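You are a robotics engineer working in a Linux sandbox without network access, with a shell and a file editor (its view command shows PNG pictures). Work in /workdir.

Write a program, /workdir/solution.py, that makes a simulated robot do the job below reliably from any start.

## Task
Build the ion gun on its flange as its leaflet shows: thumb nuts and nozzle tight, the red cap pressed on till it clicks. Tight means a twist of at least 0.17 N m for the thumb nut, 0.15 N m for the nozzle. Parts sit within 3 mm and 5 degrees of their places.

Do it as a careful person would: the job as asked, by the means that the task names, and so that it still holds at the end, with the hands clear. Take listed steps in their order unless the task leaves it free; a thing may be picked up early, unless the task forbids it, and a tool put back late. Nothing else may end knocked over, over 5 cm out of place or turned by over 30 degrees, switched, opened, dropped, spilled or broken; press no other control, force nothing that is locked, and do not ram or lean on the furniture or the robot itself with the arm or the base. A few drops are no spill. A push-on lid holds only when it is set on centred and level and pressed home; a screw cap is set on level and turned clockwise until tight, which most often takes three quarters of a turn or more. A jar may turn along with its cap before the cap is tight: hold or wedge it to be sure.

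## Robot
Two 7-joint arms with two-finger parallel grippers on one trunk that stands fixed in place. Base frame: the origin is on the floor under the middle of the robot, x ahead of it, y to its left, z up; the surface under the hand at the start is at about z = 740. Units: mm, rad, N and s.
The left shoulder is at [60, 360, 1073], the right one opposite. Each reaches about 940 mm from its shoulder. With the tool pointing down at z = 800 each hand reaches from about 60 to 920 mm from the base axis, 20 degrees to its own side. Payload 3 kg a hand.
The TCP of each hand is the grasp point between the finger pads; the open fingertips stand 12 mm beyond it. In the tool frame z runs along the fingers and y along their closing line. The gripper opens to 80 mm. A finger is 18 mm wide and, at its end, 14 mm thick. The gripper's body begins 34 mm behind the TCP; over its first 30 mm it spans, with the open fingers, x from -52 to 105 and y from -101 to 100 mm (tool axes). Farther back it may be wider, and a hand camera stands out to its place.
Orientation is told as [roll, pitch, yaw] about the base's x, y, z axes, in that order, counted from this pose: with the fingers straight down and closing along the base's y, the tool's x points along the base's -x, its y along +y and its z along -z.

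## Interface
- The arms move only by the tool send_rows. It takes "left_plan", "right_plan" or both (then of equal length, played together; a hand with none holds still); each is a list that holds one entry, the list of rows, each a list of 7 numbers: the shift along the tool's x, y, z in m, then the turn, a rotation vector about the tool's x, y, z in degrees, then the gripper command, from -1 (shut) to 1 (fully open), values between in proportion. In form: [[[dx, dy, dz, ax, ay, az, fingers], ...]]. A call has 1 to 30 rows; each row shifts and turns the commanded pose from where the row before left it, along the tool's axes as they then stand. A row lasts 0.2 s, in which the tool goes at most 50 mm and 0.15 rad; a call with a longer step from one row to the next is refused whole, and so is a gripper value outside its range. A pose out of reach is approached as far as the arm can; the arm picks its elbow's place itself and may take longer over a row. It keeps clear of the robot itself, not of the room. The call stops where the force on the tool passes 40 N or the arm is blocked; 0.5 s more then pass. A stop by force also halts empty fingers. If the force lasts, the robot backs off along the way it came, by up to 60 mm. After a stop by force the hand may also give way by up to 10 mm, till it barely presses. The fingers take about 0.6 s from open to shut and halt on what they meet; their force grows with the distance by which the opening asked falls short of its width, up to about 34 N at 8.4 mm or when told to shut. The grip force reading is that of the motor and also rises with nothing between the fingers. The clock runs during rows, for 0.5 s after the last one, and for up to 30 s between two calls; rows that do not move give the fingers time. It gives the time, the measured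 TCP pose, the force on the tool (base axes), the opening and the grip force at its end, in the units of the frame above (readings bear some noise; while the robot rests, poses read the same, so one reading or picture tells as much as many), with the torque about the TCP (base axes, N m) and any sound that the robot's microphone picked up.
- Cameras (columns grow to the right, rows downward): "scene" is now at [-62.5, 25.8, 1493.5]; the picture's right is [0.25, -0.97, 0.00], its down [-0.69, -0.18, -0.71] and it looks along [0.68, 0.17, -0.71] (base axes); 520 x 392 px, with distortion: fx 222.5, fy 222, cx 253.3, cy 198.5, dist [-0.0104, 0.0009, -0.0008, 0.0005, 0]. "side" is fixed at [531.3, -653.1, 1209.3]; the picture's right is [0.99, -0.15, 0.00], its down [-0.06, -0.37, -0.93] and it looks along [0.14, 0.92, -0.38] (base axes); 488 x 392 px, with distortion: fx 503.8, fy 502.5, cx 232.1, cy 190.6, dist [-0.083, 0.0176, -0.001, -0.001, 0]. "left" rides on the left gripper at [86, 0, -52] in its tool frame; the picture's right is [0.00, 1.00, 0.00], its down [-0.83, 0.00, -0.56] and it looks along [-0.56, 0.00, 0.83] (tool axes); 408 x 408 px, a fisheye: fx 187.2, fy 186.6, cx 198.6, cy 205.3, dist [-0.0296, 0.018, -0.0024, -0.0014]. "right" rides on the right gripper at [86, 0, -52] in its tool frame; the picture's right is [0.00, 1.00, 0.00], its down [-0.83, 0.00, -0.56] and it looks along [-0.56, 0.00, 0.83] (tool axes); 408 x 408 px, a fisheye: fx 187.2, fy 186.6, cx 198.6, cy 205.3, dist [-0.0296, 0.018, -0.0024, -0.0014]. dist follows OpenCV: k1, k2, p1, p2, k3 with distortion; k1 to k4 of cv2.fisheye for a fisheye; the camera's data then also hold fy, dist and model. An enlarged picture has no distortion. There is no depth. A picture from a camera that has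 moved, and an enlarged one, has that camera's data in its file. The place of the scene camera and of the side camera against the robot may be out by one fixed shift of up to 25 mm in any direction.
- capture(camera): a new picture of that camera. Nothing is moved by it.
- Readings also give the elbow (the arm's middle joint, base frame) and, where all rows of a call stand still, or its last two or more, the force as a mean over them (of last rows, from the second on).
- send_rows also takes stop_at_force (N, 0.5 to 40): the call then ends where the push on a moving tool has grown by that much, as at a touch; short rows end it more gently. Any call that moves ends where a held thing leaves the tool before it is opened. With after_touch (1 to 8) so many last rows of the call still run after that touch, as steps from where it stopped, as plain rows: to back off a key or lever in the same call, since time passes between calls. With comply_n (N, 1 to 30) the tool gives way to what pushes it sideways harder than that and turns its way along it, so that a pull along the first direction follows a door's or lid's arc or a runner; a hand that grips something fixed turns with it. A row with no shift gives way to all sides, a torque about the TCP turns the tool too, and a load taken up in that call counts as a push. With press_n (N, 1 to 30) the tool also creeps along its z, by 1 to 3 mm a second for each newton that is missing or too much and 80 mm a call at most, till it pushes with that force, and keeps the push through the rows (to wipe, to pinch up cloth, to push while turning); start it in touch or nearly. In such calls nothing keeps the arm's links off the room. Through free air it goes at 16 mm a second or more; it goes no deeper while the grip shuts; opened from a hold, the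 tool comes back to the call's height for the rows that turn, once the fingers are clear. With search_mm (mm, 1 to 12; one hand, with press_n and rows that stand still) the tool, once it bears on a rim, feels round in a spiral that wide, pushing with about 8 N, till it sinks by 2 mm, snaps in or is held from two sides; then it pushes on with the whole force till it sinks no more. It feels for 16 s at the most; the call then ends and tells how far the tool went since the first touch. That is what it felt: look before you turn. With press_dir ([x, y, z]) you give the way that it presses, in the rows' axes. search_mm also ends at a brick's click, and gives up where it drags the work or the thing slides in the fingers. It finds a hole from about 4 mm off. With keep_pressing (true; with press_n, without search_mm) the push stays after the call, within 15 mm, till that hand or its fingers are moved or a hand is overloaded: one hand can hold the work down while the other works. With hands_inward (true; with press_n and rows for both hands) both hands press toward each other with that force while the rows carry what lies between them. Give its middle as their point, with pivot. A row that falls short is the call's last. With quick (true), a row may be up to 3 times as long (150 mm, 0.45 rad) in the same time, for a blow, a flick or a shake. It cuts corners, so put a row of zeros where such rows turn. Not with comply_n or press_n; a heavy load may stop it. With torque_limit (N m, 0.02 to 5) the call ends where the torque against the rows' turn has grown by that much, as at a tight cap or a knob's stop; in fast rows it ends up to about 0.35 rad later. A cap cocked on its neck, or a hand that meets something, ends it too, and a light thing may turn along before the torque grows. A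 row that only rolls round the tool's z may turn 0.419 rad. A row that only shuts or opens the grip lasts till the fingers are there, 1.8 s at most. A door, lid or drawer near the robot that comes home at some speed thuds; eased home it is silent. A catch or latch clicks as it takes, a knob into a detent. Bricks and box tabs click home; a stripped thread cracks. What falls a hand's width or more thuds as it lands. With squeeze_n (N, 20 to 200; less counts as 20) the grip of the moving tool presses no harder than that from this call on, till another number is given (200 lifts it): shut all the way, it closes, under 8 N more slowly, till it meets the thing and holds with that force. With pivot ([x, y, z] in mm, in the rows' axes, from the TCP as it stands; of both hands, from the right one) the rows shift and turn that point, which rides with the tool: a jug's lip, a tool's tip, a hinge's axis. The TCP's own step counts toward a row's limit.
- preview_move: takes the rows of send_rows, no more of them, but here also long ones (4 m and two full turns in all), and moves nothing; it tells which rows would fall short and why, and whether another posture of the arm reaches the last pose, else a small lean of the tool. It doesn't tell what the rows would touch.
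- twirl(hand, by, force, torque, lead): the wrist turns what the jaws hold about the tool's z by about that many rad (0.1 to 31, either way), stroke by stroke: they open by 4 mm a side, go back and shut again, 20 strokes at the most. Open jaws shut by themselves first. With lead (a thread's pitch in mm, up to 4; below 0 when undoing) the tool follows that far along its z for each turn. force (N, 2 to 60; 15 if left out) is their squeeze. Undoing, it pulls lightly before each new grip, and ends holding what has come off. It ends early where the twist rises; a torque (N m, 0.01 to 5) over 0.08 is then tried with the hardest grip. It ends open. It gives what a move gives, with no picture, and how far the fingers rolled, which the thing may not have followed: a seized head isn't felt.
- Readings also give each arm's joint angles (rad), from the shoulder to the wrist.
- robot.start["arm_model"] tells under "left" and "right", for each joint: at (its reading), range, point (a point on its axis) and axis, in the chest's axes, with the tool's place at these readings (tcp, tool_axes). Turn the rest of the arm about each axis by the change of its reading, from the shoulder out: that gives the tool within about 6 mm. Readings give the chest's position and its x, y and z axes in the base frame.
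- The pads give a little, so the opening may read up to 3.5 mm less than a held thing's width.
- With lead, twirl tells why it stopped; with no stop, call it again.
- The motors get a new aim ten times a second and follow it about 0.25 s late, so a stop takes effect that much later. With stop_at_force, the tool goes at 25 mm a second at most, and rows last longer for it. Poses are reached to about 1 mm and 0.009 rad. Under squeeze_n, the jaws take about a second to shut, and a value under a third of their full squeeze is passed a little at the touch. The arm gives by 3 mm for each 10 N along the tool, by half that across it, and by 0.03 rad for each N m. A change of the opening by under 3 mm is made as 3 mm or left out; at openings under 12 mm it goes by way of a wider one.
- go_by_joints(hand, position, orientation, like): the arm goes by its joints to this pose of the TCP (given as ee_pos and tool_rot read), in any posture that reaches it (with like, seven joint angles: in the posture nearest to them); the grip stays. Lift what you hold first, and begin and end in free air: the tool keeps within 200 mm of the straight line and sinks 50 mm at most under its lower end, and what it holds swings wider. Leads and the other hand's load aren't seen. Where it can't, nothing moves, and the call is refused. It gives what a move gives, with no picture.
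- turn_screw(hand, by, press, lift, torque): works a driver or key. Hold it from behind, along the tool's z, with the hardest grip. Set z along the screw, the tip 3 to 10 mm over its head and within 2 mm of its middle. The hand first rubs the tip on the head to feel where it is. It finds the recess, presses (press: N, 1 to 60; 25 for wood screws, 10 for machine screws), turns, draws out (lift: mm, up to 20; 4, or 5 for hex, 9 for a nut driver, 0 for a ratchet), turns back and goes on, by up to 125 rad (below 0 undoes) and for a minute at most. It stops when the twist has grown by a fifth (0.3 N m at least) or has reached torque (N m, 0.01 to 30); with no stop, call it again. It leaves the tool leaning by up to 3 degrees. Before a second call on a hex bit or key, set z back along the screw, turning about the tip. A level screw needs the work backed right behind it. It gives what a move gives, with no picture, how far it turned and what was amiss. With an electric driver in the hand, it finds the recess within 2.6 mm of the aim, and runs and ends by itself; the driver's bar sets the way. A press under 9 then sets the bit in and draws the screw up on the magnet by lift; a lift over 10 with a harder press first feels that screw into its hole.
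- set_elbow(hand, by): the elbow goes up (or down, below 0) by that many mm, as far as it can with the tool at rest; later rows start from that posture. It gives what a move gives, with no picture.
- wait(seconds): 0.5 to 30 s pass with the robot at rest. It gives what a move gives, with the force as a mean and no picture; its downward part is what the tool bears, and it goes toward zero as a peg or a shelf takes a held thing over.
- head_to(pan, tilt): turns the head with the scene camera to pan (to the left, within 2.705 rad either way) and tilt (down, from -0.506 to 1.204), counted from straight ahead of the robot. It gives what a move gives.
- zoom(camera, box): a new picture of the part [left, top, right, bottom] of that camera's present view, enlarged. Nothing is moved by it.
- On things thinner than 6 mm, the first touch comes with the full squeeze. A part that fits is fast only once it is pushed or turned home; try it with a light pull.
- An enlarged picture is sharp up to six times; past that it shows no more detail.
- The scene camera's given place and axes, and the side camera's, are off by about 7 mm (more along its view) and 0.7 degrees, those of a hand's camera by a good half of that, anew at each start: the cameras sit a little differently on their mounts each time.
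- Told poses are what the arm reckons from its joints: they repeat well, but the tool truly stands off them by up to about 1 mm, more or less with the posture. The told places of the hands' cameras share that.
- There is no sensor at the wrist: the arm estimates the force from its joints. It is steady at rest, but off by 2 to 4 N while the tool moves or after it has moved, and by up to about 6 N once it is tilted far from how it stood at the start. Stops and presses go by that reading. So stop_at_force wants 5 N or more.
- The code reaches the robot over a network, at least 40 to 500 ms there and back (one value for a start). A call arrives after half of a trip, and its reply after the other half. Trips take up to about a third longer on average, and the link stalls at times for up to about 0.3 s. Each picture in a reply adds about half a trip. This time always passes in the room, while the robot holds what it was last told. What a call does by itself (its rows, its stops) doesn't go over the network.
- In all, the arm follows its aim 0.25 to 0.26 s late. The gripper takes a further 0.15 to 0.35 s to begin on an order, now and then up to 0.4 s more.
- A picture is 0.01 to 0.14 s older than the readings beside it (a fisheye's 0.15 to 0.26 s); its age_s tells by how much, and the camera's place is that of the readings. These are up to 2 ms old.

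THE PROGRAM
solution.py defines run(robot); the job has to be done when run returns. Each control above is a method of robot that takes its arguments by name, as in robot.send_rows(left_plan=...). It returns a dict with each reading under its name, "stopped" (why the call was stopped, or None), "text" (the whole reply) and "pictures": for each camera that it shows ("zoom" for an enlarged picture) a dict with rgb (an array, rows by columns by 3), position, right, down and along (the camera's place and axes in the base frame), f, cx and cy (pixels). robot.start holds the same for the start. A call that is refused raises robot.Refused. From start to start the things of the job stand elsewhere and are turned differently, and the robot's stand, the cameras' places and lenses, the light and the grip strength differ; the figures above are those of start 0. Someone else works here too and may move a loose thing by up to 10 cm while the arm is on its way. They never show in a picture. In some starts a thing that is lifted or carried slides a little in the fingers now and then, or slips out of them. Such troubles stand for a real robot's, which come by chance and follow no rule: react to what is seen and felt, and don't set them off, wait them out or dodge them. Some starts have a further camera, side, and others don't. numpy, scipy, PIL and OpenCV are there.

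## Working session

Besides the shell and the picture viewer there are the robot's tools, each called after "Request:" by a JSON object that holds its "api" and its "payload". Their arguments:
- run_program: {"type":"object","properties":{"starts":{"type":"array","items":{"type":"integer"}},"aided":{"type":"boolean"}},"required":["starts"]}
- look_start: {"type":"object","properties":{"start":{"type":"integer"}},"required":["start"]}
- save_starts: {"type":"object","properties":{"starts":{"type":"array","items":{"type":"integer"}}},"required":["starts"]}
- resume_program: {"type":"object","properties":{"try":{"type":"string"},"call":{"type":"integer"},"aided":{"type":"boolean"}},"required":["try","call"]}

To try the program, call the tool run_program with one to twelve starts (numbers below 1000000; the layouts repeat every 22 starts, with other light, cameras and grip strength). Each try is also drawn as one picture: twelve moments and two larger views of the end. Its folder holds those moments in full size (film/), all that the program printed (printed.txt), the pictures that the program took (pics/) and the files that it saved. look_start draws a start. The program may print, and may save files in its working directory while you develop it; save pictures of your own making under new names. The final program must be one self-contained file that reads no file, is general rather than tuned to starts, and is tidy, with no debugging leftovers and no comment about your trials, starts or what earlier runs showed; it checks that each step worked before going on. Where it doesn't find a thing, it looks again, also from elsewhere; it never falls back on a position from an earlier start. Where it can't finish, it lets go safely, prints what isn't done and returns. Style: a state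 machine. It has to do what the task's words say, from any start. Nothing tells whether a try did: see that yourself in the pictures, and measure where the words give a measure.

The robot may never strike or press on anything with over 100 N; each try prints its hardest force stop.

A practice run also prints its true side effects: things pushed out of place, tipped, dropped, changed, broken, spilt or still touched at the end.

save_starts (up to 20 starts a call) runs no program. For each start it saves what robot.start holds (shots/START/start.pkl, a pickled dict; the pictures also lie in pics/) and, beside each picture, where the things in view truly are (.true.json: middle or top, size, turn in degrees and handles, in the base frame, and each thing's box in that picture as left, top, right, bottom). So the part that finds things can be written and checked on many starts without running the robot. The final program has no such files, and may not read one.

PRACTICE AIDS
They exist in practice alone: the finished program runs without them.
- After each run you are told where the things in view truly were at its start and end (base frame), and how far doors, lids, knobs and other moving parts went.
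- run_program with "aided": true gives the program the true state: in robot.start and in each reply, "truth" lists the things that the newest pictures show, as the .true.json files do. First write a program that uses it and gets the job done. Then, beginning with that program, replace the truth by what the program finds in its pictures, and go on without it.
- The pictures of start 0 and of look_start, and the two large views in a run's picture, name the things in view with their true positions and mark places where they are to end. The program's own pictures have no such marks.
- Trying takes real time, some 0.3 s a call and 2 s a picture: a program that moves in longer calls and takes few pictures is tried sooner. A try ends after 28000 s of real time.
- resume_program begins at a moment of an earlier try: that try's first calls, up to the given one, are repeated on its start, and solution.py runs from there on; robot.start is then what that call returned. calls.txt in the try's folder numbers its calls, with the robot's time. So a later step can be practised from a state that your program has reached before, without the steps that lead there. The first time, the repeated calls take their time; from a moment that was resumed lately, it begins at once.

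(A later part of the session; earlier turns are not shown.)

```bash
cd /workdir && cat src/f_plan.py
```

```text
# --------------------------------------------------------------------------- planning

LOOK_HEIGHT = 115.0     # of the TCP over the flange, where the empty hand clears the finished gun


def viewpoints(hand, bench, point, distances):
    """Poses within reach from which the hand's camera sees the point."""
    poses = []
    for yaw, pitch, off, distance in product(np.arange(-180, 106, 15) * DEG * hand.outward, (-0.45, -0.2, 0.05, 0.3),
                                             (-0.55, -0.2, 0.15), distances):
        rot = tool_rot(yaw, pitch)
        ray = rot @ CAMERA.rot @ (0, np.sin(off), np.cos(off))
        pose = Pose(point - distance * ray - rot @ CAMERA.pos, yaw, pitch)
        if ray[2] < -0.6 and pose.pos[2] > bench.flange.pos[2] + LOOK_HEIGHT and hand.strain(pose) < 0.8:
            poses.append(pose)
    return poses


def telling_viewpoints(hand, bench, count):
    """The viewpoints of the flange that together tell most about how the camera sits on its mount."""
    poses = viewpoints(hand, bench, bench.flange.pos, (190, 250, 330))
    marks, slopes = FLANGE.points[::16], []
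    for pose in poses:
        view = View(np.zeros((1, 1)), pose.frame @ CAMERA, 1000, (0, 0))
        moved = [view.project(misplaced(bench.flange, step, view)(marks)) for step in np.diag(MOUNT_LEEWAY) * 1e-3]
        slope = (np.array(moved) - view.project(bench.flange(marks))).reshape(len(moved), -1) * 1e3
        slopes.append(slope @ slope.T)
    chosen, known = [], np.eye(len(MOUNT_LEEWAY))
    while poses and len(chosen) < count:
        best = np.argmax([np.linalg.slogdet(known + slope)[1] for slope in slopes])
        chosen.append(poses.pop(best))
        known = known + slopes.pop(best)
    return sorted(chosen, key=lambda pose: -pose.yaw * hand.outward)


def spread_views(hand, bench, point, radius, count, distance=175):
    """Views of the point, past the gun and from well apart, with little turning of the wrist."""
    poses = [pose for pose in viewpoints(hand, bench, point, (distance, 1.35 * distance))
             if np.linalg.norm((point - bench.flange.pos)[:2]) < 60
             or not GUN.hides(bench.flange.local(point[None]), bench.flange.local(pose.frame(CAMERA.pos)))[0]]
    rays = np.array([point - pose.frame(CAMERA.pos) for pose in poses]).reshape(-1, 3)
    yaws = np.array([pose.yaw for pose in poses])
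    merit = -np.array([0.2 * abs(pose.pitch) + 0.2 * hand.strain(pose) for pose in poses])
    merit -= np.linalg.norm(rays, axis=1) / 400 + np.abs(unit(rays)[:, 2] + 0.8)
    views, apart = [], np.full(len(poses), 0.75)
    for _ in range(min(len(poses), count + 8)):
        best = np.argmax(merit + apart - 0.15 * np.abs(yaws - hand.pose.yaw))
        merit[best] = -np.inf
        path = hand.route(poses[best], bench.flange.pos[2] + LOOK_HEIGHT)
        if path:
            hand.move(*path)
            views.append(hand.look(point, radius))
            apart = np.minimum(apart, np.linalg.norm(unit(rays) - unit(rays[best]), axis=1))
        else:
            merit -= 0.5 * (np.abs(yaws - yaws[best]) < 0.3)
        if len(views) == count:
            break
    return views


def clearance(frame, boxes, points):
    """The distance from the boxes, which ride on the frame, to the nearest point; 30 at the most."""
    local = frame.local(points)
    local = local[((local > boxes[:, :3].min(0) - 30) & (local < boxes[:, 3:].max(0) + 30)).all(1)][:, None]
    beyond = np.maximum(boxes[:, :3] - local, local - boxes[:, 3:]).astype(np.float32)
    return float((np.linalg.norm(np.maximum(beyond, 0), axis=2) + np.minimum(beyond.max(2), 0)).min(initial=30))


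def room(bench, pose, gap, points, own=None, lifts=(0, 12)):
    """How clear of the points the hand stays as it comes down to the pose; 0 if it meets the floor or `own`."""
    frame, boxes = pose.frame, gripper_boxes(gap)
    corners = frame(box_corners(boxes).reshape(-1, 3))
    if (corners[:, 2] - bench.floor(corners)).min() < 0.9 or (own is not None and clearance(frame, boxes, own) < 0.7):
        return 0.0
    points, least = points[points[:, 2] > corners[:, 2].min() - 6], np.inf
    for lift in lifts:
        if least > 0:
            least = min(least, clearance(frame.shifted(lift * UP), boxes, points))
    return least


def pinch(point, yaw, pitch, tip, offset=0.0):
    """The pose with the pads' middle `offset` past the point and their lowest corner at the height `tip`."""
    middle = np.r_[point[:2], tip + 9 * (np.cos(pitch) + abs(np.sin(pitch)))] + polar(offset, yaw)
    return Pose(middle - 3 * tool_rot(yaw, pitch)[:, 2], yaw, pitch)


def squared(kind, held):
    """A part's frame in the tool once the fingers have shut on its sides."""
    middle = kind.shape.middle
    return nudged(held, middle, -held(middle) * (0, 1, 0), np.cross(held.axis, unit(held.axis * (1, 0, 1))))


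def upright_pitch(held):
    return float(np.arctan2(held.axis[0], -held.axis[2]))


def upright_at(held, foot, yaw):
    """The pose that holds the part upright with its foot at this place."""
    pitch = upright_pitch(held)
    return Pose(foot - tool_rot(yaw, pitch) @ held.pos, yaw, pitch)


@dataclass(eq=False)
class Plan:
    """How to take a thing, and where to bring it: to its seat, or to a free spot if it has none."""
    hand: Hand
    thing: Thing
    take: Pose
    held: Frame         # the thing in the tool's frame
    width: float        # of the thing between the fingers
    gap: float          # to which the fingers open round it
    cost: float
    put: Pose = None
    seat: Seat = None
    by_sides: bool = True
    turns_left: int = 0     # quarter turns until the thing stands upright, once it is put down


ENOUGH_ROOM = 1.2
SLACKS, LET_GO = (9.0, 5.0), 5.0    # by which the fingers open wider than a part: to take it, and at its seat
PITCHES = np.array([-33, -22, -10, 0, 15, 32, 38, 43, 48]) * DEG


def tight(clear):
    return 6 / max(clear, 0.1)


def effort(strain):
    return 2 * strain + 6 * strain ** 20


def roomy_gap(bench, pose, width, points, own):
    """The opening with which the hand best gets round a thing, and the cost of that; (None, inf) if it can't."""
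    for slack in SLACKS:
        clear = room(bench, pose, width + slack, points, own)
        if clear > ENOUGH_ROOM:
            return width + slack, tight(clear) + 0.6 * (SLACKS[0] - slack)
    return None, np.inf


def fitting_plans(hands, bench, thing, seat):
    """The ways to bring an upright part straight to its seat, best first."""
    kind, plans = thing.kind, []
    if thing.frame.tilt > 7 * DEG:
        return plans
    width, own = 2 * kind.grip[0], thing.skin
    around, gun = bench.obstacles(thing.middle, thing), bench.obstacles(bench.flange.pos, thing)
    for rank, (tip, pitch, offset) in enumerate(product(seat.tips, np.array(seat.pitches) * DEG, seat.offsets)):
        if len(plans) > 60 and rank >= len(seat.offsets) * len(seat.pitches):
            break
        grip = pinch(np.zeros(3), 0, pitch, tip, offset).frame.inverse()
        foot = bench.flange(np.r_[seat.at, max(seat.home, seat.lowest - tip)])
        takes, puts = [], []
        for step in range(24):
            for hand in hands:
                for yaw in hand.yaws(bench.flange.heading + step * 15 * DEG):
                    put = upright_at(grip, foot, yaw)
                    strain = max(hand.strain(put), hand.strain(put.at_height(bench.travel_z)))
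                    if strain < 0.98:
                        puts.append((hand, step, put, strain))
                for yaw in hand.yaws(thing.frame.heading * kind.plate + step * 15 * DEG):
                    lean = np.arctan2(thing.frame.axis @ polar(1, yaw), thing.frame.axis[2])
                    middle = tool_rot(yaw, pitch + lean) @ grip(kind.shape.middle)
                    take = Pose(thing.middle - middle, yaw, pitch + lean)
                    if hand.strain(take) < 0.95:
                        takes.append((hand, step, take, hand.strain(take)))
        at_seat = {step: room(bench, put, width + LET_GO, gun, lifts=range(0, 90, 10))
                   for step, put in {step: put for _, step, put, _ in puts}.items()}
        if max(at_seat.values(), default=0) <= ENOUGH_ROOM:
            continue
        at_thing = {step: roomy_gap(bench, take, width, around, own)
                    for step, take in {step: take for _, step, take, _ in takes}.items()}
        for hand, step, take, strain in takes:
            gap, cost = at_thing[step]
            ends = [(tight(at_seat[end]) + effort(far) + 0.3 * abs(put.yaw - take.yaw), put)
                    for other, end, put, far in puts
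                    if other is hand and at_seat[end] > ENOUGH_ROOM and not (kind.plate and (end - step) % 8)]
            if gap and ends:
                more, put = min(ends, key=lambda end: end[0])
                cost += more + effort(strain) + 0.25 * rank + 0.3 * abs(offset) + hand.pose.apart(take) / 500
                plans.append(Plan(hand, thing, take, squared(kind, take.frame.inverse() @ thing.frame), width, gap,
                                  cost, put, seat))
    return sorted(plans, key=lambda plan: plan.cost)


def setting_down(kind, held):
    """The pitch at which to set a held part down, the cost of that, and the quarter turns that are then left to do.

    The part is stood upright if the wrist gets near enough to that, else laid on its side,
    from where the next hold stands it up.
    """
    upright = upright_pitch(held)
    goals = [(upright, 0), (upright + np.pi, 0 if kind.either_way else 2), (upright + np.pi / 2, 1),
             (upright - np.pi / 2, 1)]
    options = []
    for goal, left in goals[:1] if kind.plate else goals:
        pitch = np.clip(wrap(goal), PITCHES[0], PITCHES[-1])
        short = abs(wrap(goal) - pitch) / DEG
        options.append((pitch, 12 * left + (short / 7) ** 2 + abs(pitch) + 100 * (short > 18), left))
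    return min(options, key=lambda option: option[1])


def side_grip(thing, take):
    """(pose, thing in the tool, width, cost) of a grip on the thing's band; None if the pads miss too much of it."""
    radius, bottom, top = thing.kind.grip
    held = take.frame.inverse() @ thing.frame
    x, _, z = held(np.outer(np.linspace(bottom, top, 41), UP)).T
    contact = ((np.abs(x) < 8.2) & (z > -5.2) & (z < 11.2)).mean() * (top - bottom)
    if contact < 4.5:
        return None
    return take, squared(thing.kind, held), 2 * radius, 20 * abs(held.axis[1]) + 0.8 * max(0, 9 - contact)


def any_grip(thing, take):
    """The same for a grip on whatever lies between the pads; None if that tapers, so that it would be squeezed out."""
    points = take.frame.local(thing.frame(thing.kind.shape.fine_skin))
    depth = 9 - np.abs(points[:, ::2] - (0, 3)).max(1)
    inner, between, outer = (points[depth > margin] for margin in (1.5, 0, -1.5))
    if len(inner) < 40 or (taper := np.ptp(outer[:, 1]) - np.ptp(inner[:, 1])) > 1.8:
        return None
    low, high = between[:, 1].min(), between[:, 1].max()
    near, far = (between[np.abs(between[:, 1] - end) < 0.6].mean(0) for end in (low, high))
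    askew, off_centre = np.arccos(unit(far - near)[1]), np.linalg.norm((near + far)[::2] / 2 - (0, 3))
    take = take.shifted(take.frame.rot[:, 1] * (low + high) / 2)
    return take, take.frame.inverse() @ thing.frame, high - low, 3 + 3 * taper + 20 * askew + 0.7 * off_centre


def holds(hands, bench, thing, anyhow):
    """The ways to take a thing in order to set it down better, without regard to what stands round it.

    It is taken by its sides or its ends, or else `anyhow`. Each way's `put` is meant for a spot at the origin.
    """
    kind, frame = thing.kind, thing.frame
    band = frame(np.mean(kind.grip[1:]) * UP)
    lying = np.arctan2(frame.axis[1], frame.axis[0])
    yaws = np.r_[lying, lying + np.pi, bench.kit.heading + np.arange(24) * 15 * DEG]
    ways = [(yaw, any_grip if anyhow else side_grip, band) for yaw in yaws
            if anyhow or abs(frame.axis @ polar(1, yaw + np.pi / 2)) < 0.14]
    if abs(frame.tilt - np.pi / 2) < 20 * DEG:
        ways += [(lying + quarter, any_grip, thing.middle) for quarter in (np.pi / 2, -np.pi / 2)]
    floor = bench.floor(thing.middle[None])[0]
    tips = [tip for tip in floor + np.arange(-10.5, 24, 2.4) if bench.table_z + 1 < tip < thing.skin[:, 2].max() - 3]
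    plans = []
    for (yaw, gripped, point), pitch in product(ways, PITCHES):
        arms = [(hand, way) for hand in hands for way in hand.yaws(yaw) if hand.strain(Pose(point, way, pitch)) < 1.3]
        for offset, tip in product((0, 3, -3, 6, -6, 9, -9) + (11.5, -11.5) * anyhow, tips if arms else ()):
            grip = gripped(thing, pinch(point, yaw, pitch, tip, offset))
            if not grip:
                continue
            take, held, width, cost = grip
            put_pitch, more, left = setting_down(kind, held) if gripped is side_grip else (pitch, 12 + abs(pitch), 1)
            rot = tool_rot(0, put_pitch)
            lowest = (held(kind.shape.corners) @ rot[2]).min()
            drop = max(0.4, 1.6 + lowest - (GRIPPER_CORNERS @ rot[2]).min())
            if drop > 7 or more > 100:
                continue
            put = Pose(np.r_[-(rot @ held(kind.shape.middle))[:2], drop - lowest], 0, put_pitch)
            cost += more + 0.7 * drop + abs(pitch) + 0.02 * offset ** 2
            for hand, way in arms:
                pose = Pose(take.pos, way, pitch)
                if (strain := hand.strain(pose)) < 1:
                    total = cost + effort(strain) + hand.pose.apart(pose) / 500
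                    plans.append(Plan(hand, thing, pose, held, width, 0, total, put, None, gripped is side_grip, left))
    return sorted(plans, key=lambda plan: plan.cost)


def free_spots(bench, thing, mover, takers):
    """Places on the mat where the mover can set a thing down and one of the takers can get it, best first."""
    spots = bench.kit(grid(np.arange(-120, 121, 12), np.arange(-300, 301, 12), [-FLANGE_HEIGHT]).reshape(-1, 3))
    points = np.vstack([bench.kit(FITTINGS.skin)] + [other.skin for other in bench.loose if other is not thing])
    free = np.minimum(cKDTree(points[:, :2]).query(spots[:, :2])[0], depth_inside(bench.mat, spots) - 5)
    free -= thing.kind.shape.size
    from_gun = np.linalg.norm(spots - bench.flange.pos, axis=1)
    good, costs = (free > 6) & (from_gun > 105), []
    for spot, clear, away in zip(spots[good], free[good], from_gun[good]):
        pose = Pose(spot + 20 * UP)
        strain = max(mover.strain(pose), min(hand.strain(pose) for hand in takers))
        costs.append(150 / clear + 3 * effort(strain) + 0.15 * max(0, 135 - away) + spot[0] / 100
                     + np.linalg.norm(spot - thing.middle) / 300)
    chosen = []
    for spot in spots[good][np.argsort(costs)]:
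        if len(chosen) < 8 and all(np.linalg.norm(spot - other) > 35 for other in chosen):
            chosen.append(spot)
    return chosen


def at_rest(bench, kind, frame):
    """Where a part that is let go at this frame settles."""
    shape = kind.shape
    frame = nudged(frame, shape.middle, np.zeros(3), wrap(frame.tilt, np.pi / 2) * unit(np.cross(frame.axis, UP)))
    if kind.either_way and frame.axis[2] < -0.5:
        frame = Frame(frame.pos)
    return Thing(kind, frame.shifted((bench.floor(frame(shape.middle)) - frame(shape.corners)[:, 2].min()) * UP))


def strain_to_stand(hands, thing):
    """The least strain with which a hand can take a lying part so as to stand it up."""
    heading = np.arctan2(thing.frame.axis[1], thing.frame.axis[0])
    ways = [(heading, PITCHES[-1]), (heading + np.pi, PITCHES[0])]
    ways += [(yaw + np.pi, pitch) for yaw, pitch in ways if thing.kind.either_way]
    return min(hand.strain(Pose(thing.middle, way, pitch)) for yaw, pitch in ways for hand in hands
               for way in hand.yaws(yaw))


def placed(hands, bench, plan, spot):
    """The plan with the best pose over the spot for letting go, or None."""
    points, options = bench.obstacles(spot, plan.thing), []
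    for yaw in np.arange(-210, 121, 30) * DEG * plan.hand.outward:
        put = Pose(spot + turn_z(yaw) @ plan.put.pos, yaw, plan.put.pitch)
        strain = max(plan.hand.strain(put), plan.hand.strain(put.at_height(bench.travel_z)))
        if strain < 0.9 and (clear := room(bench, put, plan.width + 14, points)) > 4:
            if plan.turns_left == 1:
                strain += 2 * strain_to_stand(hands, at_rest(bench, plan.thing.kind, put.frame @ plan.held))
            options.append((3 * tight(clear) + 3 * strain + 0.3 * abs(yaw - plan.take.yaw), put))
    return replace(plan, put=min(options, key=lambda option: option[0])[1]) if options else None


def moving_plans(hands, bench, thing, fitters, turns_left=2, anyhow=False):
    """The ways to bring a thing to a free spot with no more than so many quarter turns left to do, best first."""
    around, own, plans = bench.obstacles(thing.middle, thing), thing.skin, []
    for plan in holds(hands, bench, thing, anyhow):
        if len(plans) > 5 and plan.cost > sorted(other.cost for other in plans)[5]:
            break
        if plan.turns_left <= turns_left:
            plan.gap, cost = roomy_gap(bench, plan.take, plan.width, around, own)
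            plan.cost += cost
            plans += [plan] * bool(plan.gap)
    plans = sorted(plans, key=lambda plan: plan.cost)[:6]
    spots = {(hand, left): free_spots(bench, thing, hand, hands if left else fitters)
             for hand, left in {(plan.hand, plan.turns_left) for plan in plans}}
    pairs = [(plan.cost + rank, plan, spot) for plan in plans
             for rank, spot in enumerate(spots[plan.hand, plan.turns_left])]
    return filter(None, (placed(hands, bench, *pair[1:]) for pair in sorted(pairs, key=lambda pair: pair[0])))


def plans_toward(hands, bench, thing, seat, turns_left=2):
    """The next steps that bring a thing to its seat, best first. A move counts if there is a way on from its end."""
    yield from fitting_plans(hands, bench, thing, seat)[:12]
    if turns_left < 0:
        return
    over_seat = Pose(bench.seated(seat, seat.home + 20).pos, 0, seat.pitches[0] * DEG)
    fitters = [hand for hand in hands if hand.strain(over_seat) <= max(0.95, min(h.strain(over_seat) for h in hands))]
    for plan in islice(moving_plans(hands, bench, thing, fitters, turns_left), 4 + 4 * turns_left):
        moved = at_rest(bench, thing.kind, plan.put.frame @ plan.held)
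        if any(plans_toward(hands, bench.with_loose(thing, moved), moved, seat, plan.turns_left - 1)):
            yield plan


def neighbours(bench, thing):
    near = sorted((other for other in bench.loose if other is not thing),
                  key=lambda other: np.linalg.norm(other.middle - thing.middle))
    return [other for other in near[:4] if np.linalg.norm(other.middle - thing.middle) < 130]


def pushing_poses(hands, bench, top):
    """(hand, pose) pairs in which the shut fingertips' lower edge bears on a point beside the plates, best first."""
    gun, boxes, options = bench.obstacles(top), gripper_boxes(0), []
    inward = np.arctan2(*(bench.flange.pos - top)[1::-1])
    for pitch, offset in product(np.array([-45, -41, -37, -33, 45, 50]) * DEG, (0, 1, 2, 3, 4)):
        yaw = inward + np.pi * (pitch > 0)
        edge = tool_rot(yaw, pitch) @ (-np.sign(pitch) * boxes[0, 3], 0, boxes[0, 5])
        pose = Pose(top - polar(offset, inward) - edge, yaw, pitch)
        if room(bench, pose, 0, gun, lifts=range(-3, 90, 4)) > ENOUGH_ROOM:
            poses = [(hand, Pose(pose.pos, way, pitch)) for hand in hands for way in hand.yaws(yaw)]
            options += [(offset + 3 * hand.strain(way) + hand.pose.apart(way) / 200, hand, way)
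                        for hand, way in poses if hand.strain(way) < 1]
    return [option[1:] for option in sorted(options, key=lambda option: option[0])]
```

```bash
cd /workdir && cat src/c_vision.py; cat dev/ck.py dev/hk_log.py
```

```text
# --------------------------------------------------------------------------- pictures

CAMERA = Frame(np.array([86.0, 0, -52]), np.array([[0, -0.827, -0.562], [1, 0, 0], [0, -0.562, 0.827]]))

# Colours as (log red/green, log blue/green), after a white balance on the green table.
TABLE_TINT, MAT_TINT = np.array([-0.165, -0.21]), np.array([-0.30, 0.32])
TINTS = {
    "grey": [(0.03, -0.09), (0.0, -0.02), (0.05, -0.16)],
    "black": [(0.02, -0.05)],
    "pink": [(0.33, 0.0), (0.32, 0.14), (0.55, 0.03)],
    "brown": [(0.3, -0.35), (0.26, -0.18), (0.14, -0.33), (0.42, -0.62)],
    "copper": [(0.58, -0.65), (0.5, -0.45), (0.8, -0.95)],
    "brass": [(0.24, -0.95), (0.19, -0.7), (0.28, -1.25), (0.3, -1.6)],
    "red": [(1.3, -0.15), (1.05, 0.0), (1.6, -0.1)],
}


def sample(image, uv):
    uv = np.asarray(uv, np.float32)
    flat = uv.reshape(-1, 2)
    padded = np.zeros((-(-len(flat) // 1024) * 1024, 2), np.float32)
    padded[:len(flat)] = flat
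    values = cv2.remap(image, padded.reshape(-1, 1024, 2), None, cv2.INTER_LINEAR)
    return values.reshape(len(padded), -1)[:len(flat)].reshape(uv.shape[:-1] + image.shape[2:])


def tint_of(rgb):
    logs = np.log(np.maximum(rgb, 0) + 4)
    return logs[..., ::2] - logs[..., 1:2]


class View:
    """A picture without distortion, with its camera."""

    def __init__(self, rgb, frame, f, centre, known=None):
        self.rgb, self.frame, self.f, self.centre = rgb, frame, f, np.asarray(centre, float)
        self.known = np.ones(rgb.shape[:2], np.float32) if known is None else known
        self._worked_out = {}

    def without(self, mask):
        """The same view, with the masked pixels counted as unknown."""
        if not mask.any():
            return self
        view = View(self.rgb, self.frame, self.f, self.centre, (self.known * (1 - mask)).astype(np.float32))
        view._worked_out = self._worked_out
        return view

    def project(self, points):
        local = self.frame.local(points)
        return self.centre + self.f * local[..., :2] / np.maximum(local[..., 2:], 1e-3)

    def scale(self, point):
        return self.f / self.frame.local(point)[2]

    def floor_points(self, z):
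        """Where each pixel's ray comes down to this height."""
        pixels = grid(np.arange(self.known.shape[0]), np.arange(self.known.shape[1]))[..., ::-1]
        rays = np.dstack([(pixels - self.centre) / self.f, np.ones(self.known.shape)]) @ self.frame.rot.T
        return self.frame.pos + rays * (self.frame.pos[2] - z) / np.maximum(-rays[..., 2:], 1e-3)

    def frames(self, point):
        uv = self.project(point)
        return (uv > 0).all() and (uv < self.known.shape[::-1]).all()

    def shows(self, points):
        return sample(self.known, self.project(points)) > 0.2

    def silhouette(self, hulls, offset=(0, 0), size=None):
        mask = np.zeros(self.rgb.shape[:2] if size is None else (size, size), np.float32)
        for hull in hulls:
            if self.frame.local(hull)[:, 2].min() > 1:
                corners = np.clip((self.project(hull) - offset) * 8, -2e5, 2e5).astype(np.int32)
                cv2.fillConvexPoly(mask, cv2.convexHull(corners), 1.0, shift=3)
        return mask

    def patch(self, point, radius, scale):
        """The part round a point, as a camera aimed at it would see it with `scale` pixels a mm."""
        along = unit(point - self.frame.pos)
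        down = unit(np.cross(along, self.frame.rot[:, 0]))
        frame = Frame(self.frame.pos, np.stack([np.cross(down, along), down, along], 1))
        half, f = int(np.ceil(radius * scale)), scale * np.linalg.norm(point - self.frame.pos)
        source = np.array([[self.f, 0, self.centre[0]], [0, self.f, self.centre[1]], [0, 0, 1]])
        warp = source @ self.frame.rot.T @ frame.rot @ np.linalg.inv([[f, 0, half], [0, f, half], [0, 0, 1]])
        shrink = self.scale(point) / scale
        rgb = cv2.GaussianBlur(self.rgb, (0, 0), 0.4 * shrink) if shrink > 1.3 else self.rgb
        size = (2 * half + 1,) * 2
        rgb = cv2.warpPerspective(rgb, warp, size, flags=cv2.INTER_CUBIC | cv2.WARP_INVERSE_MAP,
                                  borderMode=cv2.BORDER_REPLICATE)
        known = cv2.warpPerspective(self.known, warp, size, flags=cv2.INTER_LINEAR | cv2.WARP_INVERSE_MAP)
        return View(rgb, frame, f, (half, half), known)

    def edges(self):
        """Per pixel: (cos, sin) of twice the edge's direction, each up to 1, and the edge's squared contrast."""
        if "edges" not in self._worked_out:
            image = cv2.GaussianBlur(np.sqrt(np.maximum(self.rgb, 0) + 8), (0, 0), 1.0)
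            image = 2 * image - image.mean(2, keepdims=True)
            gx, gy = (cv2.Sobel(image, cv2.CV_32F, *d, scale=1 / 8) for d in ((1, 0), (0, 1)))
            xx, xy, yy = (gx * gx).sum(2), (gx * gy).sum(2), (gy * gy).sum(2)
            power = xx + yy
            floor = max(0.03, 6 * np.median(power))
            self._worked_out["edges"] = np.dstack([(xx - yy) / (power + floor), 2 * xy / (power + floor), power])
        return self._worked_out["edges"]

    def ground(self):
        """How far each pixel's tint is from the table's and from the mat's."""
        tint = tint_of(cv2.GaussianBlur(self.rgb, (0, 0), 0.7))
        return np.linalg.norm(tint - TABLE_TINT, axis=2), np.linalg.norm(tint - MAT_TINT, axis=2)

    def evidence(self, colour):
        """1 where a pixel has a part's colour, -1 where it is table or mat, in between for other things."""
        if colour not in self._worked_out:
            rgb = cv2.GaussianBlur(self.rgb, (0, 0), 0.7)
            tint = tint_of(rgb)
            span = MAT_TINT - TABLE_TINT
            share = np.clip((tint - TABLE_TINT) @ span / (span @ span), 0, 1)
            off_ground = np.linalg.norm(tint - TABLE_TINT - share[..., None] * span, axis=2) / (1 + 0.7 * share)
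            solid = np.clip((off_ground - 0.06) / 0.07, 0, 1)
            off = np.min([np.linalg.norm(tint - t, axis=2) / (0.11 + 0.12 * np.hypot(*t)) for t in TINTS[colour]], 0)
            own = np.clip(1.8 - off, 0, 1)
            if colour in ("grey", "black"):
                dark = np.clip((85 - rgb.mean(2)) / 20, 0, 1)
                own *= dark if colour == "black" else 1 - 0.7 * dark
            self._worked_out[colour] = (solid * (0.6 + 1.4 * own) - 1).astype(np.float16)
        return self._worked_out[colour] * self.known ** 2


def strokes(shape, frame, view, covers=(), grain=False):
    """The shape's edges in a view: own points, pixels, unit normals and lengths in pixels."""
    points, tangents = shape.outline(frame.local(view.frame.pos), grain)
    for cover, where in covers:
        seen = ~cover.hides(where.local(frame(points)), where.local(view.frame.pos))
        points, tangents = points[seen], tangents[seen]
    uv = view.project(frame(points))
    along = view.project(frame(points + tangents)) - uv
    return points, uv, unit(along[:, ::-1] * (1, -1)), np.linalg.norm(along, axis=1)


def doubled(normals):
    return np.stack([normals[:, 0] ** 2 - normals[:, 1] ** 2, 2 * normals[:, 0] * normals[:, 1]], 1)


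EDGE_PRICE, AREA_WORTH, GRAIN_WORTH = 0.3, 0.15, 0.3


def search(shape, colour, views, frames, shifts, scale, covers=()):
    """Tries each frame at each of its shifts. Returns (score, frame) for each one's best shift, best first."""
    centre = np.mean([frame(shape.middle) for frame in frames], 0)
    half = int(np.ceil(1.15 * shape.size * scale)) + 2
    spread = max(np.linalg.norm(frame(shape.middle) - centre) for frame in frames)
    spread += np.linalg.norm(shifts, axis=1).max() + 2
    totals = np.zeros((len(frames), len(shifts)))
    for view in views:
        patch = view.patch(centre, half / scale + spread, scale)
        area = patch.evidence(colour) * AREA_WORTH / scale ** 2 if colour else np.zeros_like(patch.known)
        known = cv2.GaussianBlur(patch.known, (0, 0), 1.0)
        image = np.dstack([patch.edges()[..., :2] * known[..., None], known, area]).astype(np.float32)
        for total, frame in zip(totals, frames):
            middle = frame(shape.middle)
            corner = patch.project(middle) - half
            template = np.zeros((2 * half + 1, 2 * half + 1, 4), np.float32)
            for grain, worth, price in ((False, 1, EDGE_PRICE), (True, GRAIN_WORTH, 0)):
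                _, uv, normals, lengths = strokes(shape, frame, patch, covers, grain)
                u, v = np.clip(np.round(uv - corner).astype(int), 0, 2 * half).T
                terms = np.column_stack([worth * doubled(normals), np.full(len(uv), -price), np.zeros(len(uv))])
                np.add.at(template, (v, u), terms * lengths[:, None] / scale)
            if colour:
                template[..., 3] = patch.silhouette([frame(h) for h in shape.hulls], corner, 2 * half + 1)
            total += sample(cv2.matchTemplate(image, template, cv2.TM_CCORR), patch.project(middle + shifts) - half)
    found = [(total.max() / len(views), frame.shifted(shifts[total.argmax()])) for total, frame in zip(totals, frames)]
    return sorted(found, key=lambda item: -item[0])


def refine(shape, views, place, leeway, reaches, covers=()):
    """Pulls the shape's edges onto those of the pictures.

    place(values, view) gives the shape's frame; each value is expected within its `leeway`
    of zero. Each round looks for edges as many mm away as its entry in `reaches` says.
    """
    leeway = np.asarray(leeway, float)
    values = np.zeros(len(leeway))
    for reach in reaches:
        normal_matrix, pull = np.diag(leeway ** -2), -values * leeway ** -2
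        for view in views:
            frame = place(values, view)
            points, uv, normals, lengths = strokes(shape, frame, view, covers)
            if not len(points):
                continue
            scale = view.scale(frame(shape.middle))
            span = max(reach * scale, 1.5)
            steps = np.arange(-np.ceil(2 * span) - 1, np.ceil(2 * span) + 2) / 2
            edges = sample(view.edges(), uv[:, None] + steps[:, None] * normals[:, None])
            facing = np.maximum((edges[..., :2] * doubled(normals)[:, None]).sum(2), 0)
            contrast = np.sqrt(edges[..., 2])
            peak = (contrast[:, 1:-1] >= contrast[:, :-2]) & (contrast[:, 1:-1] > contrast[:, 2:])
            merit = peak * (facing ** 2 * contrast ** 0.5 * np.exp(-(steps / span) ** 2))[:, 1:-1]
            row, best = np.arange(len(uv)), merit.argmax(1) + 1
            before, at, after = (contrast[row, best + k] for k in (-1, 0, 1))
            miss = (steps[best] + 0.25 * (after - before) / np.maximum(2 * at - before - after, 1e-6)) / scale
            weight = (merit.max(1) > 0) * facing[row, best] ** 2 * lengths / scale * sample(view.known, uv)
            weight /= (0.3 + 0.6 / scale) ** 2 * (1 + (miss / (0.5 * span / scale)) ** 2)
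            slopes = np.stack([((view.project(place(values + 1e-3 * step, view)(points)) - uv) * normals).sum(1)
                               for step in np.diag(leeway)], 1) / (1e-3 * leeway * scale)
            normal_matrix += slopes.T @ (slopes * weight[:, None])
            pull += slopes.T @ (weight * np.where(weight > 0, miss, 0))
        values = values + np.linalg.solve(normal_matrix, pull)
    return values


def judge(shape, colour, views, frame, covers=()):
    """How much of the pictures the shape explains there, and the share of its edges that they show."""
    score = shown = length = 0.0
    for view in views:
        scale = view.scale(frame(shape.middle))
        for grain in (False, True):
            _, uv, normals, lengths = strokes(shape, frame, view, covers, grain)
            if not len(uv):
                continue
            lengths = lengths / scale * sample(view.known, uv)
            strength = (sample(view.edges(), uv)[:, :2] * doubled(normals)).sum(1)
            score += lengths @ (GRAIN_WORTH * strength if grain else strength - EDGE_PRICE)
            if not grain:
                shown, length = shown + lengths @ strength, length + lengths.sum()
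        if colour:
            inside = view.silhouette([frame(hull) for hull in shape.hulls])
            score += AREA_WORTH * (inside * view.evidence(colour)).sum() / scale ** 2
    return score / len(views), shown / max(length, 1e-6)


def nudged(frame, about, shift, spin):
    """The frame turned by `spin` about its own point `about`, then shifted."""
    rot = turn(spin) @ frame.rot
    return Frame(frame(about) + shift - rot @ about, rot)


from lib import *
exec(open('/workdir/dev/hk_dev.py').read())
class Fake:
    start=None; Refused=Exception; n=0
def ck(run,n):
    f=glob.glob(f'/workdir/runs/{run}/ck_{n}_*.pkl')[0]; return loads(open(f,'rb').read(),Fake())[2]
def cks(run,name): return sorted(int(f.split('ck_')[1].split('_')[0]) for f in glob.glob(f'/workdir/runs/{run}/ck_*_{name}.pkl'))
def pics(run): return [x for f in sorted(glob.glob(f'/workdir/runs/{run}/log*.pkl')) for x in pickle.load(open(f,'rb'))]
def views_at(job,L,a,b,gap=None):
    H={h.side:h for h in job.hands}
    return [H[c].view((p,p.get('gap',gap or H[c].gap))) for n,t,c,p in L if a<n<=b]


# ---- dev: logging, checkpoints, resume
import time as _time,builtins as _b
_LOGF=[None]
def print(*a,**k):
    if _LOGF[0] is None: _LOGF[0]=open('dev.txt','a')
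    _b.print(*a,**k,file=_LOGF[0],flush=True)
    if a and str(a[0]).startswith(('Setback','The ')): _b.print(*a)
_T0=_time.time()
def _tag(job):
    h=job.hand; return f"[{job.robot.n} t{h.reading.get('clock',0):.0f} {h.side[0]}]"
def _d(job,t):
    return f"{t.kind.name} {t.middle.round(1)} tilt {t.frame.tilt/DEG:.0f} sc {t.score:.0f} m {t.match:.2f}"
def _wrap(owner,name,after):
    f=getattr(owner,name) if not isinstance(owner,dict) else owner[name]
    def g(*a,**k):
        r=f(*a,**k); after(r,*a,**k); return r
    g.__name__=name
    if isinstance(owner,dict): owner[name]=g
    else: setattr(owner,name,g)
_G=globals(); _J=[None]
_wrap(Bench,'detect',lambda r,b,*a,**k:[print('    saw',_d(None,t)) for t in r])
_wrap(Bench,'confirm',lambda r,*a:print('    confirm',r))
_wrap(Bench,'sight_flange',lambda r,b,*a:print('    flange',r,b.kit.local(b.flange.pos),f'{(b.flange.heading-b.kit.heading)/DEG:.2f}'))
_wrap(Bench,'rise',lambda r,*a:print('    rise',r))
_wrap(_G,'measure_held',lambda r,h,k,held:print('    held',r(k.shape.middle)-held(k.shape.middle),Rotation.from_matrix(r.rot@held.rot.T).as_rotvec(degrees=True),'w',h.width))
_wrap(_G,'calibrate',lambda r,h,b,s:print('    cal',h.side,len(s),h.mount.pos,Rotation.from_matrix(h.mount.rot).as_rotvec(degrees=True),r.pos,round(r.heading/DEG,2)))
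def _send(r,h,rows,**o):
    h._f=getattr(h,'_f',[])[-3:]+[(h.force,h.squeeze,h.width)]
    if r: print('    STOP',r[:110],'F',h.force,'w',h.width)
    if 'press_n' in o: print('    PRESS',[l for l in h.reading['text'].split('\n') if not any(w in l for w in('elbow','joint','chest','head pan',('right_' if h.side=='left' else 'left_')))])
    for k,v in h.reading.items():
        if 'sound' in k or 'heard' in k or 'micro' in k: print('    SOUND',k,v)
_wrap(Hand,'send',_send)
_wrap(Hand,'meets_twist',lambda r,h,t:print(f'    twist {t:.2f}',r,h.reading[h.side+'_ft_torque'][2],'g',h.squeeze,h.width,h.frame.pos))
_wrap(Bench,'is_bare',lambda r,*a:print('    bare',r))
def _feel(r,h,*a,**k):
    if k.get('lag')==30: print('    push',h.frame.pos,h.force,h.sounds)
_wrap(Hand,'feel',_feel)
_wrap(Job,'lower',lambda r,j,e:print(f'    lower to {e:.1f}: foot {j.foot():.1f} off',(j.hand.frame(j.plan.held.pos)-j.bench.seated(j.seat).pos)[:2],'F',j.hand.force))
def _plan(p,job,*a):
    if p: print(f"    plan {p.hand.side} {p.thing.kind.name} take y{p.take.yaw/DEG:.0f} p{p.take.pitch/DEG:.0f} gap {p.gap:.1f} put {p.put.pos.round()} y{p.put.yaw/DEG:.0f} p{p.put.pitch/DEG:.0f} {'FIT' if p.seat else 'left %d'%p.turns_left} held {p.held.pos}")
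_wrap(Job,'feasible',_plan)
def _state(name):
    f=getattr(Job,name)
    def g(job):
        if name in CHECK and not getattr(job,'_skip',False): open(f'ck_{job.robot.n}_{name}.pkl','wb').write(dumps((job.robot.n,name,job)))
        job._skip=False; job.robot.tag=name
        if name!='choose': print(_tag(job),name,f'cpu {_time.process_time():.0f} wall {_time.time()-_T0:.0f}',f'foot {job.foot():.1f} F {job.hand.force}' if job.holding and name in('tighten','press','recover') else '')
        if STOP and STOP(job,name): return None
        return OVERRIDE.get(name,f)(job)
    g.__name__=name; setattr(Job,name,g)
CHECK={'decide','take','aim','insert','tighten','press','inspect','verify','recover','search','set_down','push_home','regrip'}; STOP=None; OVERRIDE={}; AFTER=lambda job:None; RESUME=None
for _n in 'survey choose search inspect decide take set_down aim insert tighten press verify regrip push_home recover finish'.split(): _state(_n)
def run(robot):
    robot=Counting(robot)
    if RESUME:
        robot.n,name,job=loads(open('/workdir/runs/'+RESUME,'rb').read(),robot); job._skip=True; job.bench.built=LEAFLET[:len(job.bench.built)]; state=getattr(job,name)
    else: job=Job(robot); state=job.survey
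    _J[0]=job
    try: job.run(state); AFTER(job)
    finally:
        [pickle.dump(robot.log[k:k+50],open(f'log{k//50:02d}.pkl','wb')) for k in range(0,len(robot.log),50)]; _b.print('left',len(job.to_do))
```

```bash
cd /workdir && cat dev/lib.py dev/hk_dev.py dev/sub.py | head -120; grep -n "confirm None" -B8 -A3 runs/023_start4/dev.txt | head -60; grep -c "confirm" runs/02[23]*/dev.txt; grep -c "confirm None" runs/02[23]*/dev.txt
```

```text
from core import *
import core, pickle,time,sys,json,glob,os
np.set_printoptions(precision=2,suppress=True,linewidth=170)
class Rb: pass
def truth(s):
    best=[]
    for f in glob.glob(f'/workdir/shots/{s}/pics/*.true.json'):
        d=json.load(open(f)); d=d if isinstance(d,list) else d.get('things',d)
        for t in d:
            if not any(t['name']==b['name'] and np.linalg.norm(np.array(t['centre'])-b['centre'])<2 for b in best): best.append(t)
    return best
def load(s,run='009'):
    D=pickle.load(open(f'/workdir/runs/{run}_start{s}/survey.pkl','rb'))
    r=Rb(); r.start=D['start']; H={k:Hand(r,k) for k in('left','right')}; b=Bench()
    cf=f'/tmp/cal_{run}_{s}.pkl'
    for k,h in H.items(): h.balance(D['S'][k])
    if os.path.exists(cf):
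        c=pickle.load(open(cf,'rb'))
        for k,h in H.items(): h.mount=Frame(*c[k])
        b.flange=b.kit=Frame(*c['flange'])
    else:
        views=[h.view(x) for k,h in H.items() for x in D['S'][k]]
        b.find_flange(views)
        F={k:calibrate(h,b,D['C'][k]) for k,h in H.items()}
        b.flange=b.kit=F['left']
        pickle.dump(dict({k:(h.mount.pos,h.mount.rot) for k,h in H.items()},flange=(b.flange.pos,b.flange.rot)),open(cf,'wb'))
    views=[h.view(x) for k,h in H.items() for x in D['S'][k]]
    b.find_table(views)
    return D,H,b,views
def draw(view,things,zoom=1,col=(255,0,255),label=True):
    im=np.clip(view.rgb,0,255).astype(np.uint8); im=cv2.resize(im,None,fx=zoom,fy=zoom,interpolation=cv2.INTER_CUBIC)
    for t in things:
        shape,frame,name=(t.kind.shape,t.frame,t.kind.name) if hasattr(t,'kind') else (t[0],t[1],'')
        _,uv,_,_=strokes(shape,frame,view)
        for u,v in ((uv+.5)*zoom-.5).round().astype(int):
            if 0<=u<im.shape[1] and 0<=v<im.shape[0]: im[v,u]=col
        if label and len(uv) and name!='peg':
            u,v=((uv.max(0)+.5)*zoom).astype(int); cv2.putText(im,name[:6],(int(u),int(v)),0,0.4,(255,255,0),1)
    return im
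def save(path,ims,cols):
    h=max(i.shape[0] for i in ims); w=max(i.shape[1] for i in ims); rows=-(-len(ims)//cols)
    out=np.zeros((rows*h,cols*w,3),np.uint8)
    for k,i in enumerate(ims): out[k//cols*h:k//cols*h+i.shape[0],k%cols*w:k%cols*w+i.shape[1]]=i
    cv2.imwrite(path,out[...,::-1])
KINDS=list(dict.fromkeys(s.kind for s in LEAFLET)); COUNT={k:sum(s.kind is k for s in LEAFLET) for k in KINDS}; KN={k.name:k for k in KINDS}


import pickle,io,os,sys,base64,zlib
np.set_printoptions(precision=2,suppress=True,linewidth=170)
class Counting:
    def __init__(s,robot,n=0): s._r=robot; s.n=n; s.start=robot.start; s.Refused=robot.Refused; s.log=[]; s.tag=''; s.last=robot.start
    def __getattr__(s,name):
        f=getattr(s._r,name)
        def g(*a,**k):
            s.n+=1
            try: r=f(*a,**k)
            except s.Refused as e: print('    REFUSED',name,str(e)[:150]); raise
            if name=='go_by_joints': print('    JOINTS',k['hand'],s.last[k['hand']+'_joint angles'],r[k['hand']+'_joint angles'],r['stopped'],round(r['clock']-s.last['clock']))
            if 'left_width' in r: s.last=r
            if name=='zoom':
                p=dict(r['pictures']['zoom'],gap=s.last[k['camera']+'_width']); s.log.append((s.n,s.tag,k['camera'],p))
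            return r
        return g
_CL={k:v for k,v in list(globals().items()) if isinstance(v,(type,Kind,Shape)) and getattr(v,'__module__',None)==Frame.__module__}
class _P(pickle.Pickler):
    def persistent_id(s,o):
        if isinstance(o,Counting): return 'robot'
        if isinstance(o,Seat): return 'seat%d'%[i for i,q in enumerate(LEAFLET) if q is o][0]
        for k,v in _CL.items():
            if o is v: return k
class _U(pickle.Unpickler):
    def persistent_load(s,k): return s.robot if k=='robot' else LEAFLET[int(k[4:])] if k.startswith('seat') else _CL[k]
def dumps(o): f=io.BytesIO(); _P(f).dump(o); return f.getvalue()
def loads(b,robot=None): u=_U(io.BytesIO(b)); u.robot=robot; return u.load()
def checkpoint(robot,name,state):
    print(f'== {robot.n} {name}'); open(f'ck_{robot.n}.pkl','wb').write(dumps((robot.n,name,state)))
def show(h,tag=''):
    r=h.reading; print(f"  {tag} t={r.get('clock',0):.0f} pos {h.frame.pos} F {h.force.round(1)} T {np.array(r[h.side+'_ft_torque'])} w {h.width:.1f} g {r[h.side+'_gripper_force']:.0f} stop {r.get('stopped')}", [k+':'+str(v) for k,v in r.items() if 'sound' in k or 'heard' in k])
def sub(p,a,b):
    p='/workdir/src/'+p+'.py'; s=open(p).read(); assert s.count(a)==1,(p,a,s.count(a)); open(p,'w').write(s.replace(a,b))
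def between(p,a,b,new):
    p='/workdir/src/'+p+'.py'; s=open(p).read(); i=s.index(a); k=s.index(b,i+1); open(p,'w').write(s[:i]+new+s[k:])
181-[461 t549 l] verify cpu 111 wall 1393 
182-    rise -0.6709271657867006
183-Fitted: extractor plate
184-[462 t549 l] inspect cpu 111 wall 1394 
185-    saw short spacer [ 855.4 -206.4  746.5] tilt 0 sc 77 m 0.85
186-[473 t560 r] decide cpu 112 wall 1413 
187-    plan right short spacer take y-2 p-22 gap 22.4 put [662. -65. 770.] y-0 p-22 left 0 held [ 8.01  0.   14.82]
188-[474 t560 r] take cpu 115 wall 1419 
189:    confirm None
190-Setback: the short spacer is no longer where it was
191-[477 t566 r] recover cpu 115 wall 1423 
192-[479 t570 r] inspect cpu 115 wall 1427 
193-    saw short spacer [ 854.4 -207.   747. ] tilt 0 sc 72 m 0.80
194-[488 t575 r] decide cpu 116 wall 1438 
195-    plan right short spacer take y-2 p-22 gap 22.4 put [662. -65. 769.] y-0 p-22 left 0 held [ 7.81 -0.   14.33]
196-[489 t575 r] take cpu 118 wall 1444 
197:    confirm None
198-Setback: the short spacer is no longer where it was
199-[492 t582 r] recover cpu 118 wall 1449 
200-[494 t585 r] inspect cpu 118 wall 1453 
201-    saw short spacer [ 854.9 -206.7  746. ] tilt 0 sc 80 m 0.87
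202-[503 t591 r] decide cpu 119 wall 1463 
203-    plan right short spacer take y-2 p-22 gap 22.4 put [662. -65. 770.] y-0 p-22 left 0 held [ 8.2   0.   15.29]
204-[504 t591 r] take cpu 121 wall 1468 
205:    confirm None
206-Setback: the short spacer is no longer where it was
207-[507 t597 r] recover cpu 121 wall 1472 
208-[509 t600 r] inspect cpu 122 wall 1476 
209-    saw short spacer [ 854.6 -207.   745.9] tilt 0 sc 77 m 0.84
210-[518 t606 r] decide cpu 123 wall 1486 
211-    plan right short spacer take y-2 p-22 gap 22.4 put [662. -65. 770.] y-0 p-22 left 0 held [ 8.22 -0.   15.33]
212-[519 t606 r] take cpu 125 wall 1492 
213:    confirm None
214-Setback: the short spacer is no longer where it was
215-[522 t612 r] recover cpu 125 wall 1497 
216-[524 t616 r] inspect cpu 125 wall 1500 
217-    saw short spacer [ 854.7 -206.4  745.9] tilt 0 sc 80 m 0.86
218-[533 t621 r] decide cpu 126 wall 1510 
219-    plan right short spacer take y-2 p-22 gap 22.4 put [662. -65. 770.] y-0 p-22 left 0 held [ 8.23  0.   15.37]
220-[534 t621 r] take cpu 128 wall 1516 
221:    confirm None
222-Setback: the short spacer is no longer where it was
223-[537 t628 r] recover cpu 129 wall 1521 
224-[539 t631 r] inspect cpu 129 wall 1524 
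225-    saw short spacer [ 854.6 -206.7  746.4] tilt 0 sc 77 m 0.85
226-[548 t637 r] decide cpu 130 wall 1535 
227-    plan right short spacer take y-2 p-22 gap 22.4 put [662. -65. 770.] y-0 p-22 left 0 held [ 8.05  0.   14.91]
228-[549 t637 r] take cpu 132 wall 1541 
229:    confirm None
230-Setback: the short spacer is no longer where it was
231-[552 t645 r] recover cpu 132 wall 1546 
232-[554 t648 r] inspect cpu 132 wall 1550 
233-    saw short spacer [ 854.7 -206.6  746. ] tilt 0 sc 81 m 0.88
234-[563 t654 r] decide cpu 133 wall 1560 
235-    plan right short spacer take y-2 p-22 gap 22.4 put [662. -65. 770.] y-0 p-22 left 0 held [ 8.2   0.   15.29]
236-[564 t654 r] take cpu 136 wall 1566 
237:    confirm None
238-Setback: the short spacer is no longer where it was
239-[567 t660 r] recover cpu 136 wall 1570 
240-[569 t663 r] inspect cpu 136 wall 1574 
runs/022_start10/dev.txt:22
runs/022_start11/dev.txt:29
runs/022_start12/dev.txt:27
runs/022_start13/dev.txt:29
runs/022_start14/dev.txt:0
runs/022_start15/dev.txt:8
runs/022_start4/dev.txt:0
runs/022_start5/dev.txt:21
runs/022_start6/dev.txt:0
runs/022_start7/dev.txt:29
runs/022_start8/dev.txt:0
runs/022_start9/dev.txt:0
runs/023_start14/dev.txt:27
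runs/023_start15/dev.txt:32
runs/023_start16/dev.txt:32
runs/023_start17/dev.txt:26
runs/023_start18/dev.txt:30
runs/023_start4/dev.txt:23
runs/023_start5/dev.txt:28
runs/023_start6/dev.txt:27
runs/023_start8/dev.txt:32
runs/023_start9/dev.txt:27
runs/022_start10/dev.txt:0
runs/022_start11/dev.txt:0
runs/022_start12/dev.txt:0
runs/022_start13/dev.txt:0
runs/022_start14/dev.txt:0
runs/022_start15/dev.txt:1
runs/022_start4/dev.txt:0
runs/022_start5/dev.txt:1
runs/022_start6/dev.txt:0
runs/022_start7/dev.txt:1
runs/022_start8/dev.txt:0
runs/022_start9/dev.txt:0
runs/023_start14/dev.txt:2
runs/023_start15/dev.txt:0
runs/023_start16/dev.txt:0
runs/023_start17/dev.txt:1
runs/023_start18/dev.txt:0
runs/023_start4/dev.txt:11
runs/023_start5/dev.txt:0
runs/023_start6/dev.txt:0
runs/023_start8/dev.txt:1
runs/023_start9/dev.txt:0
```

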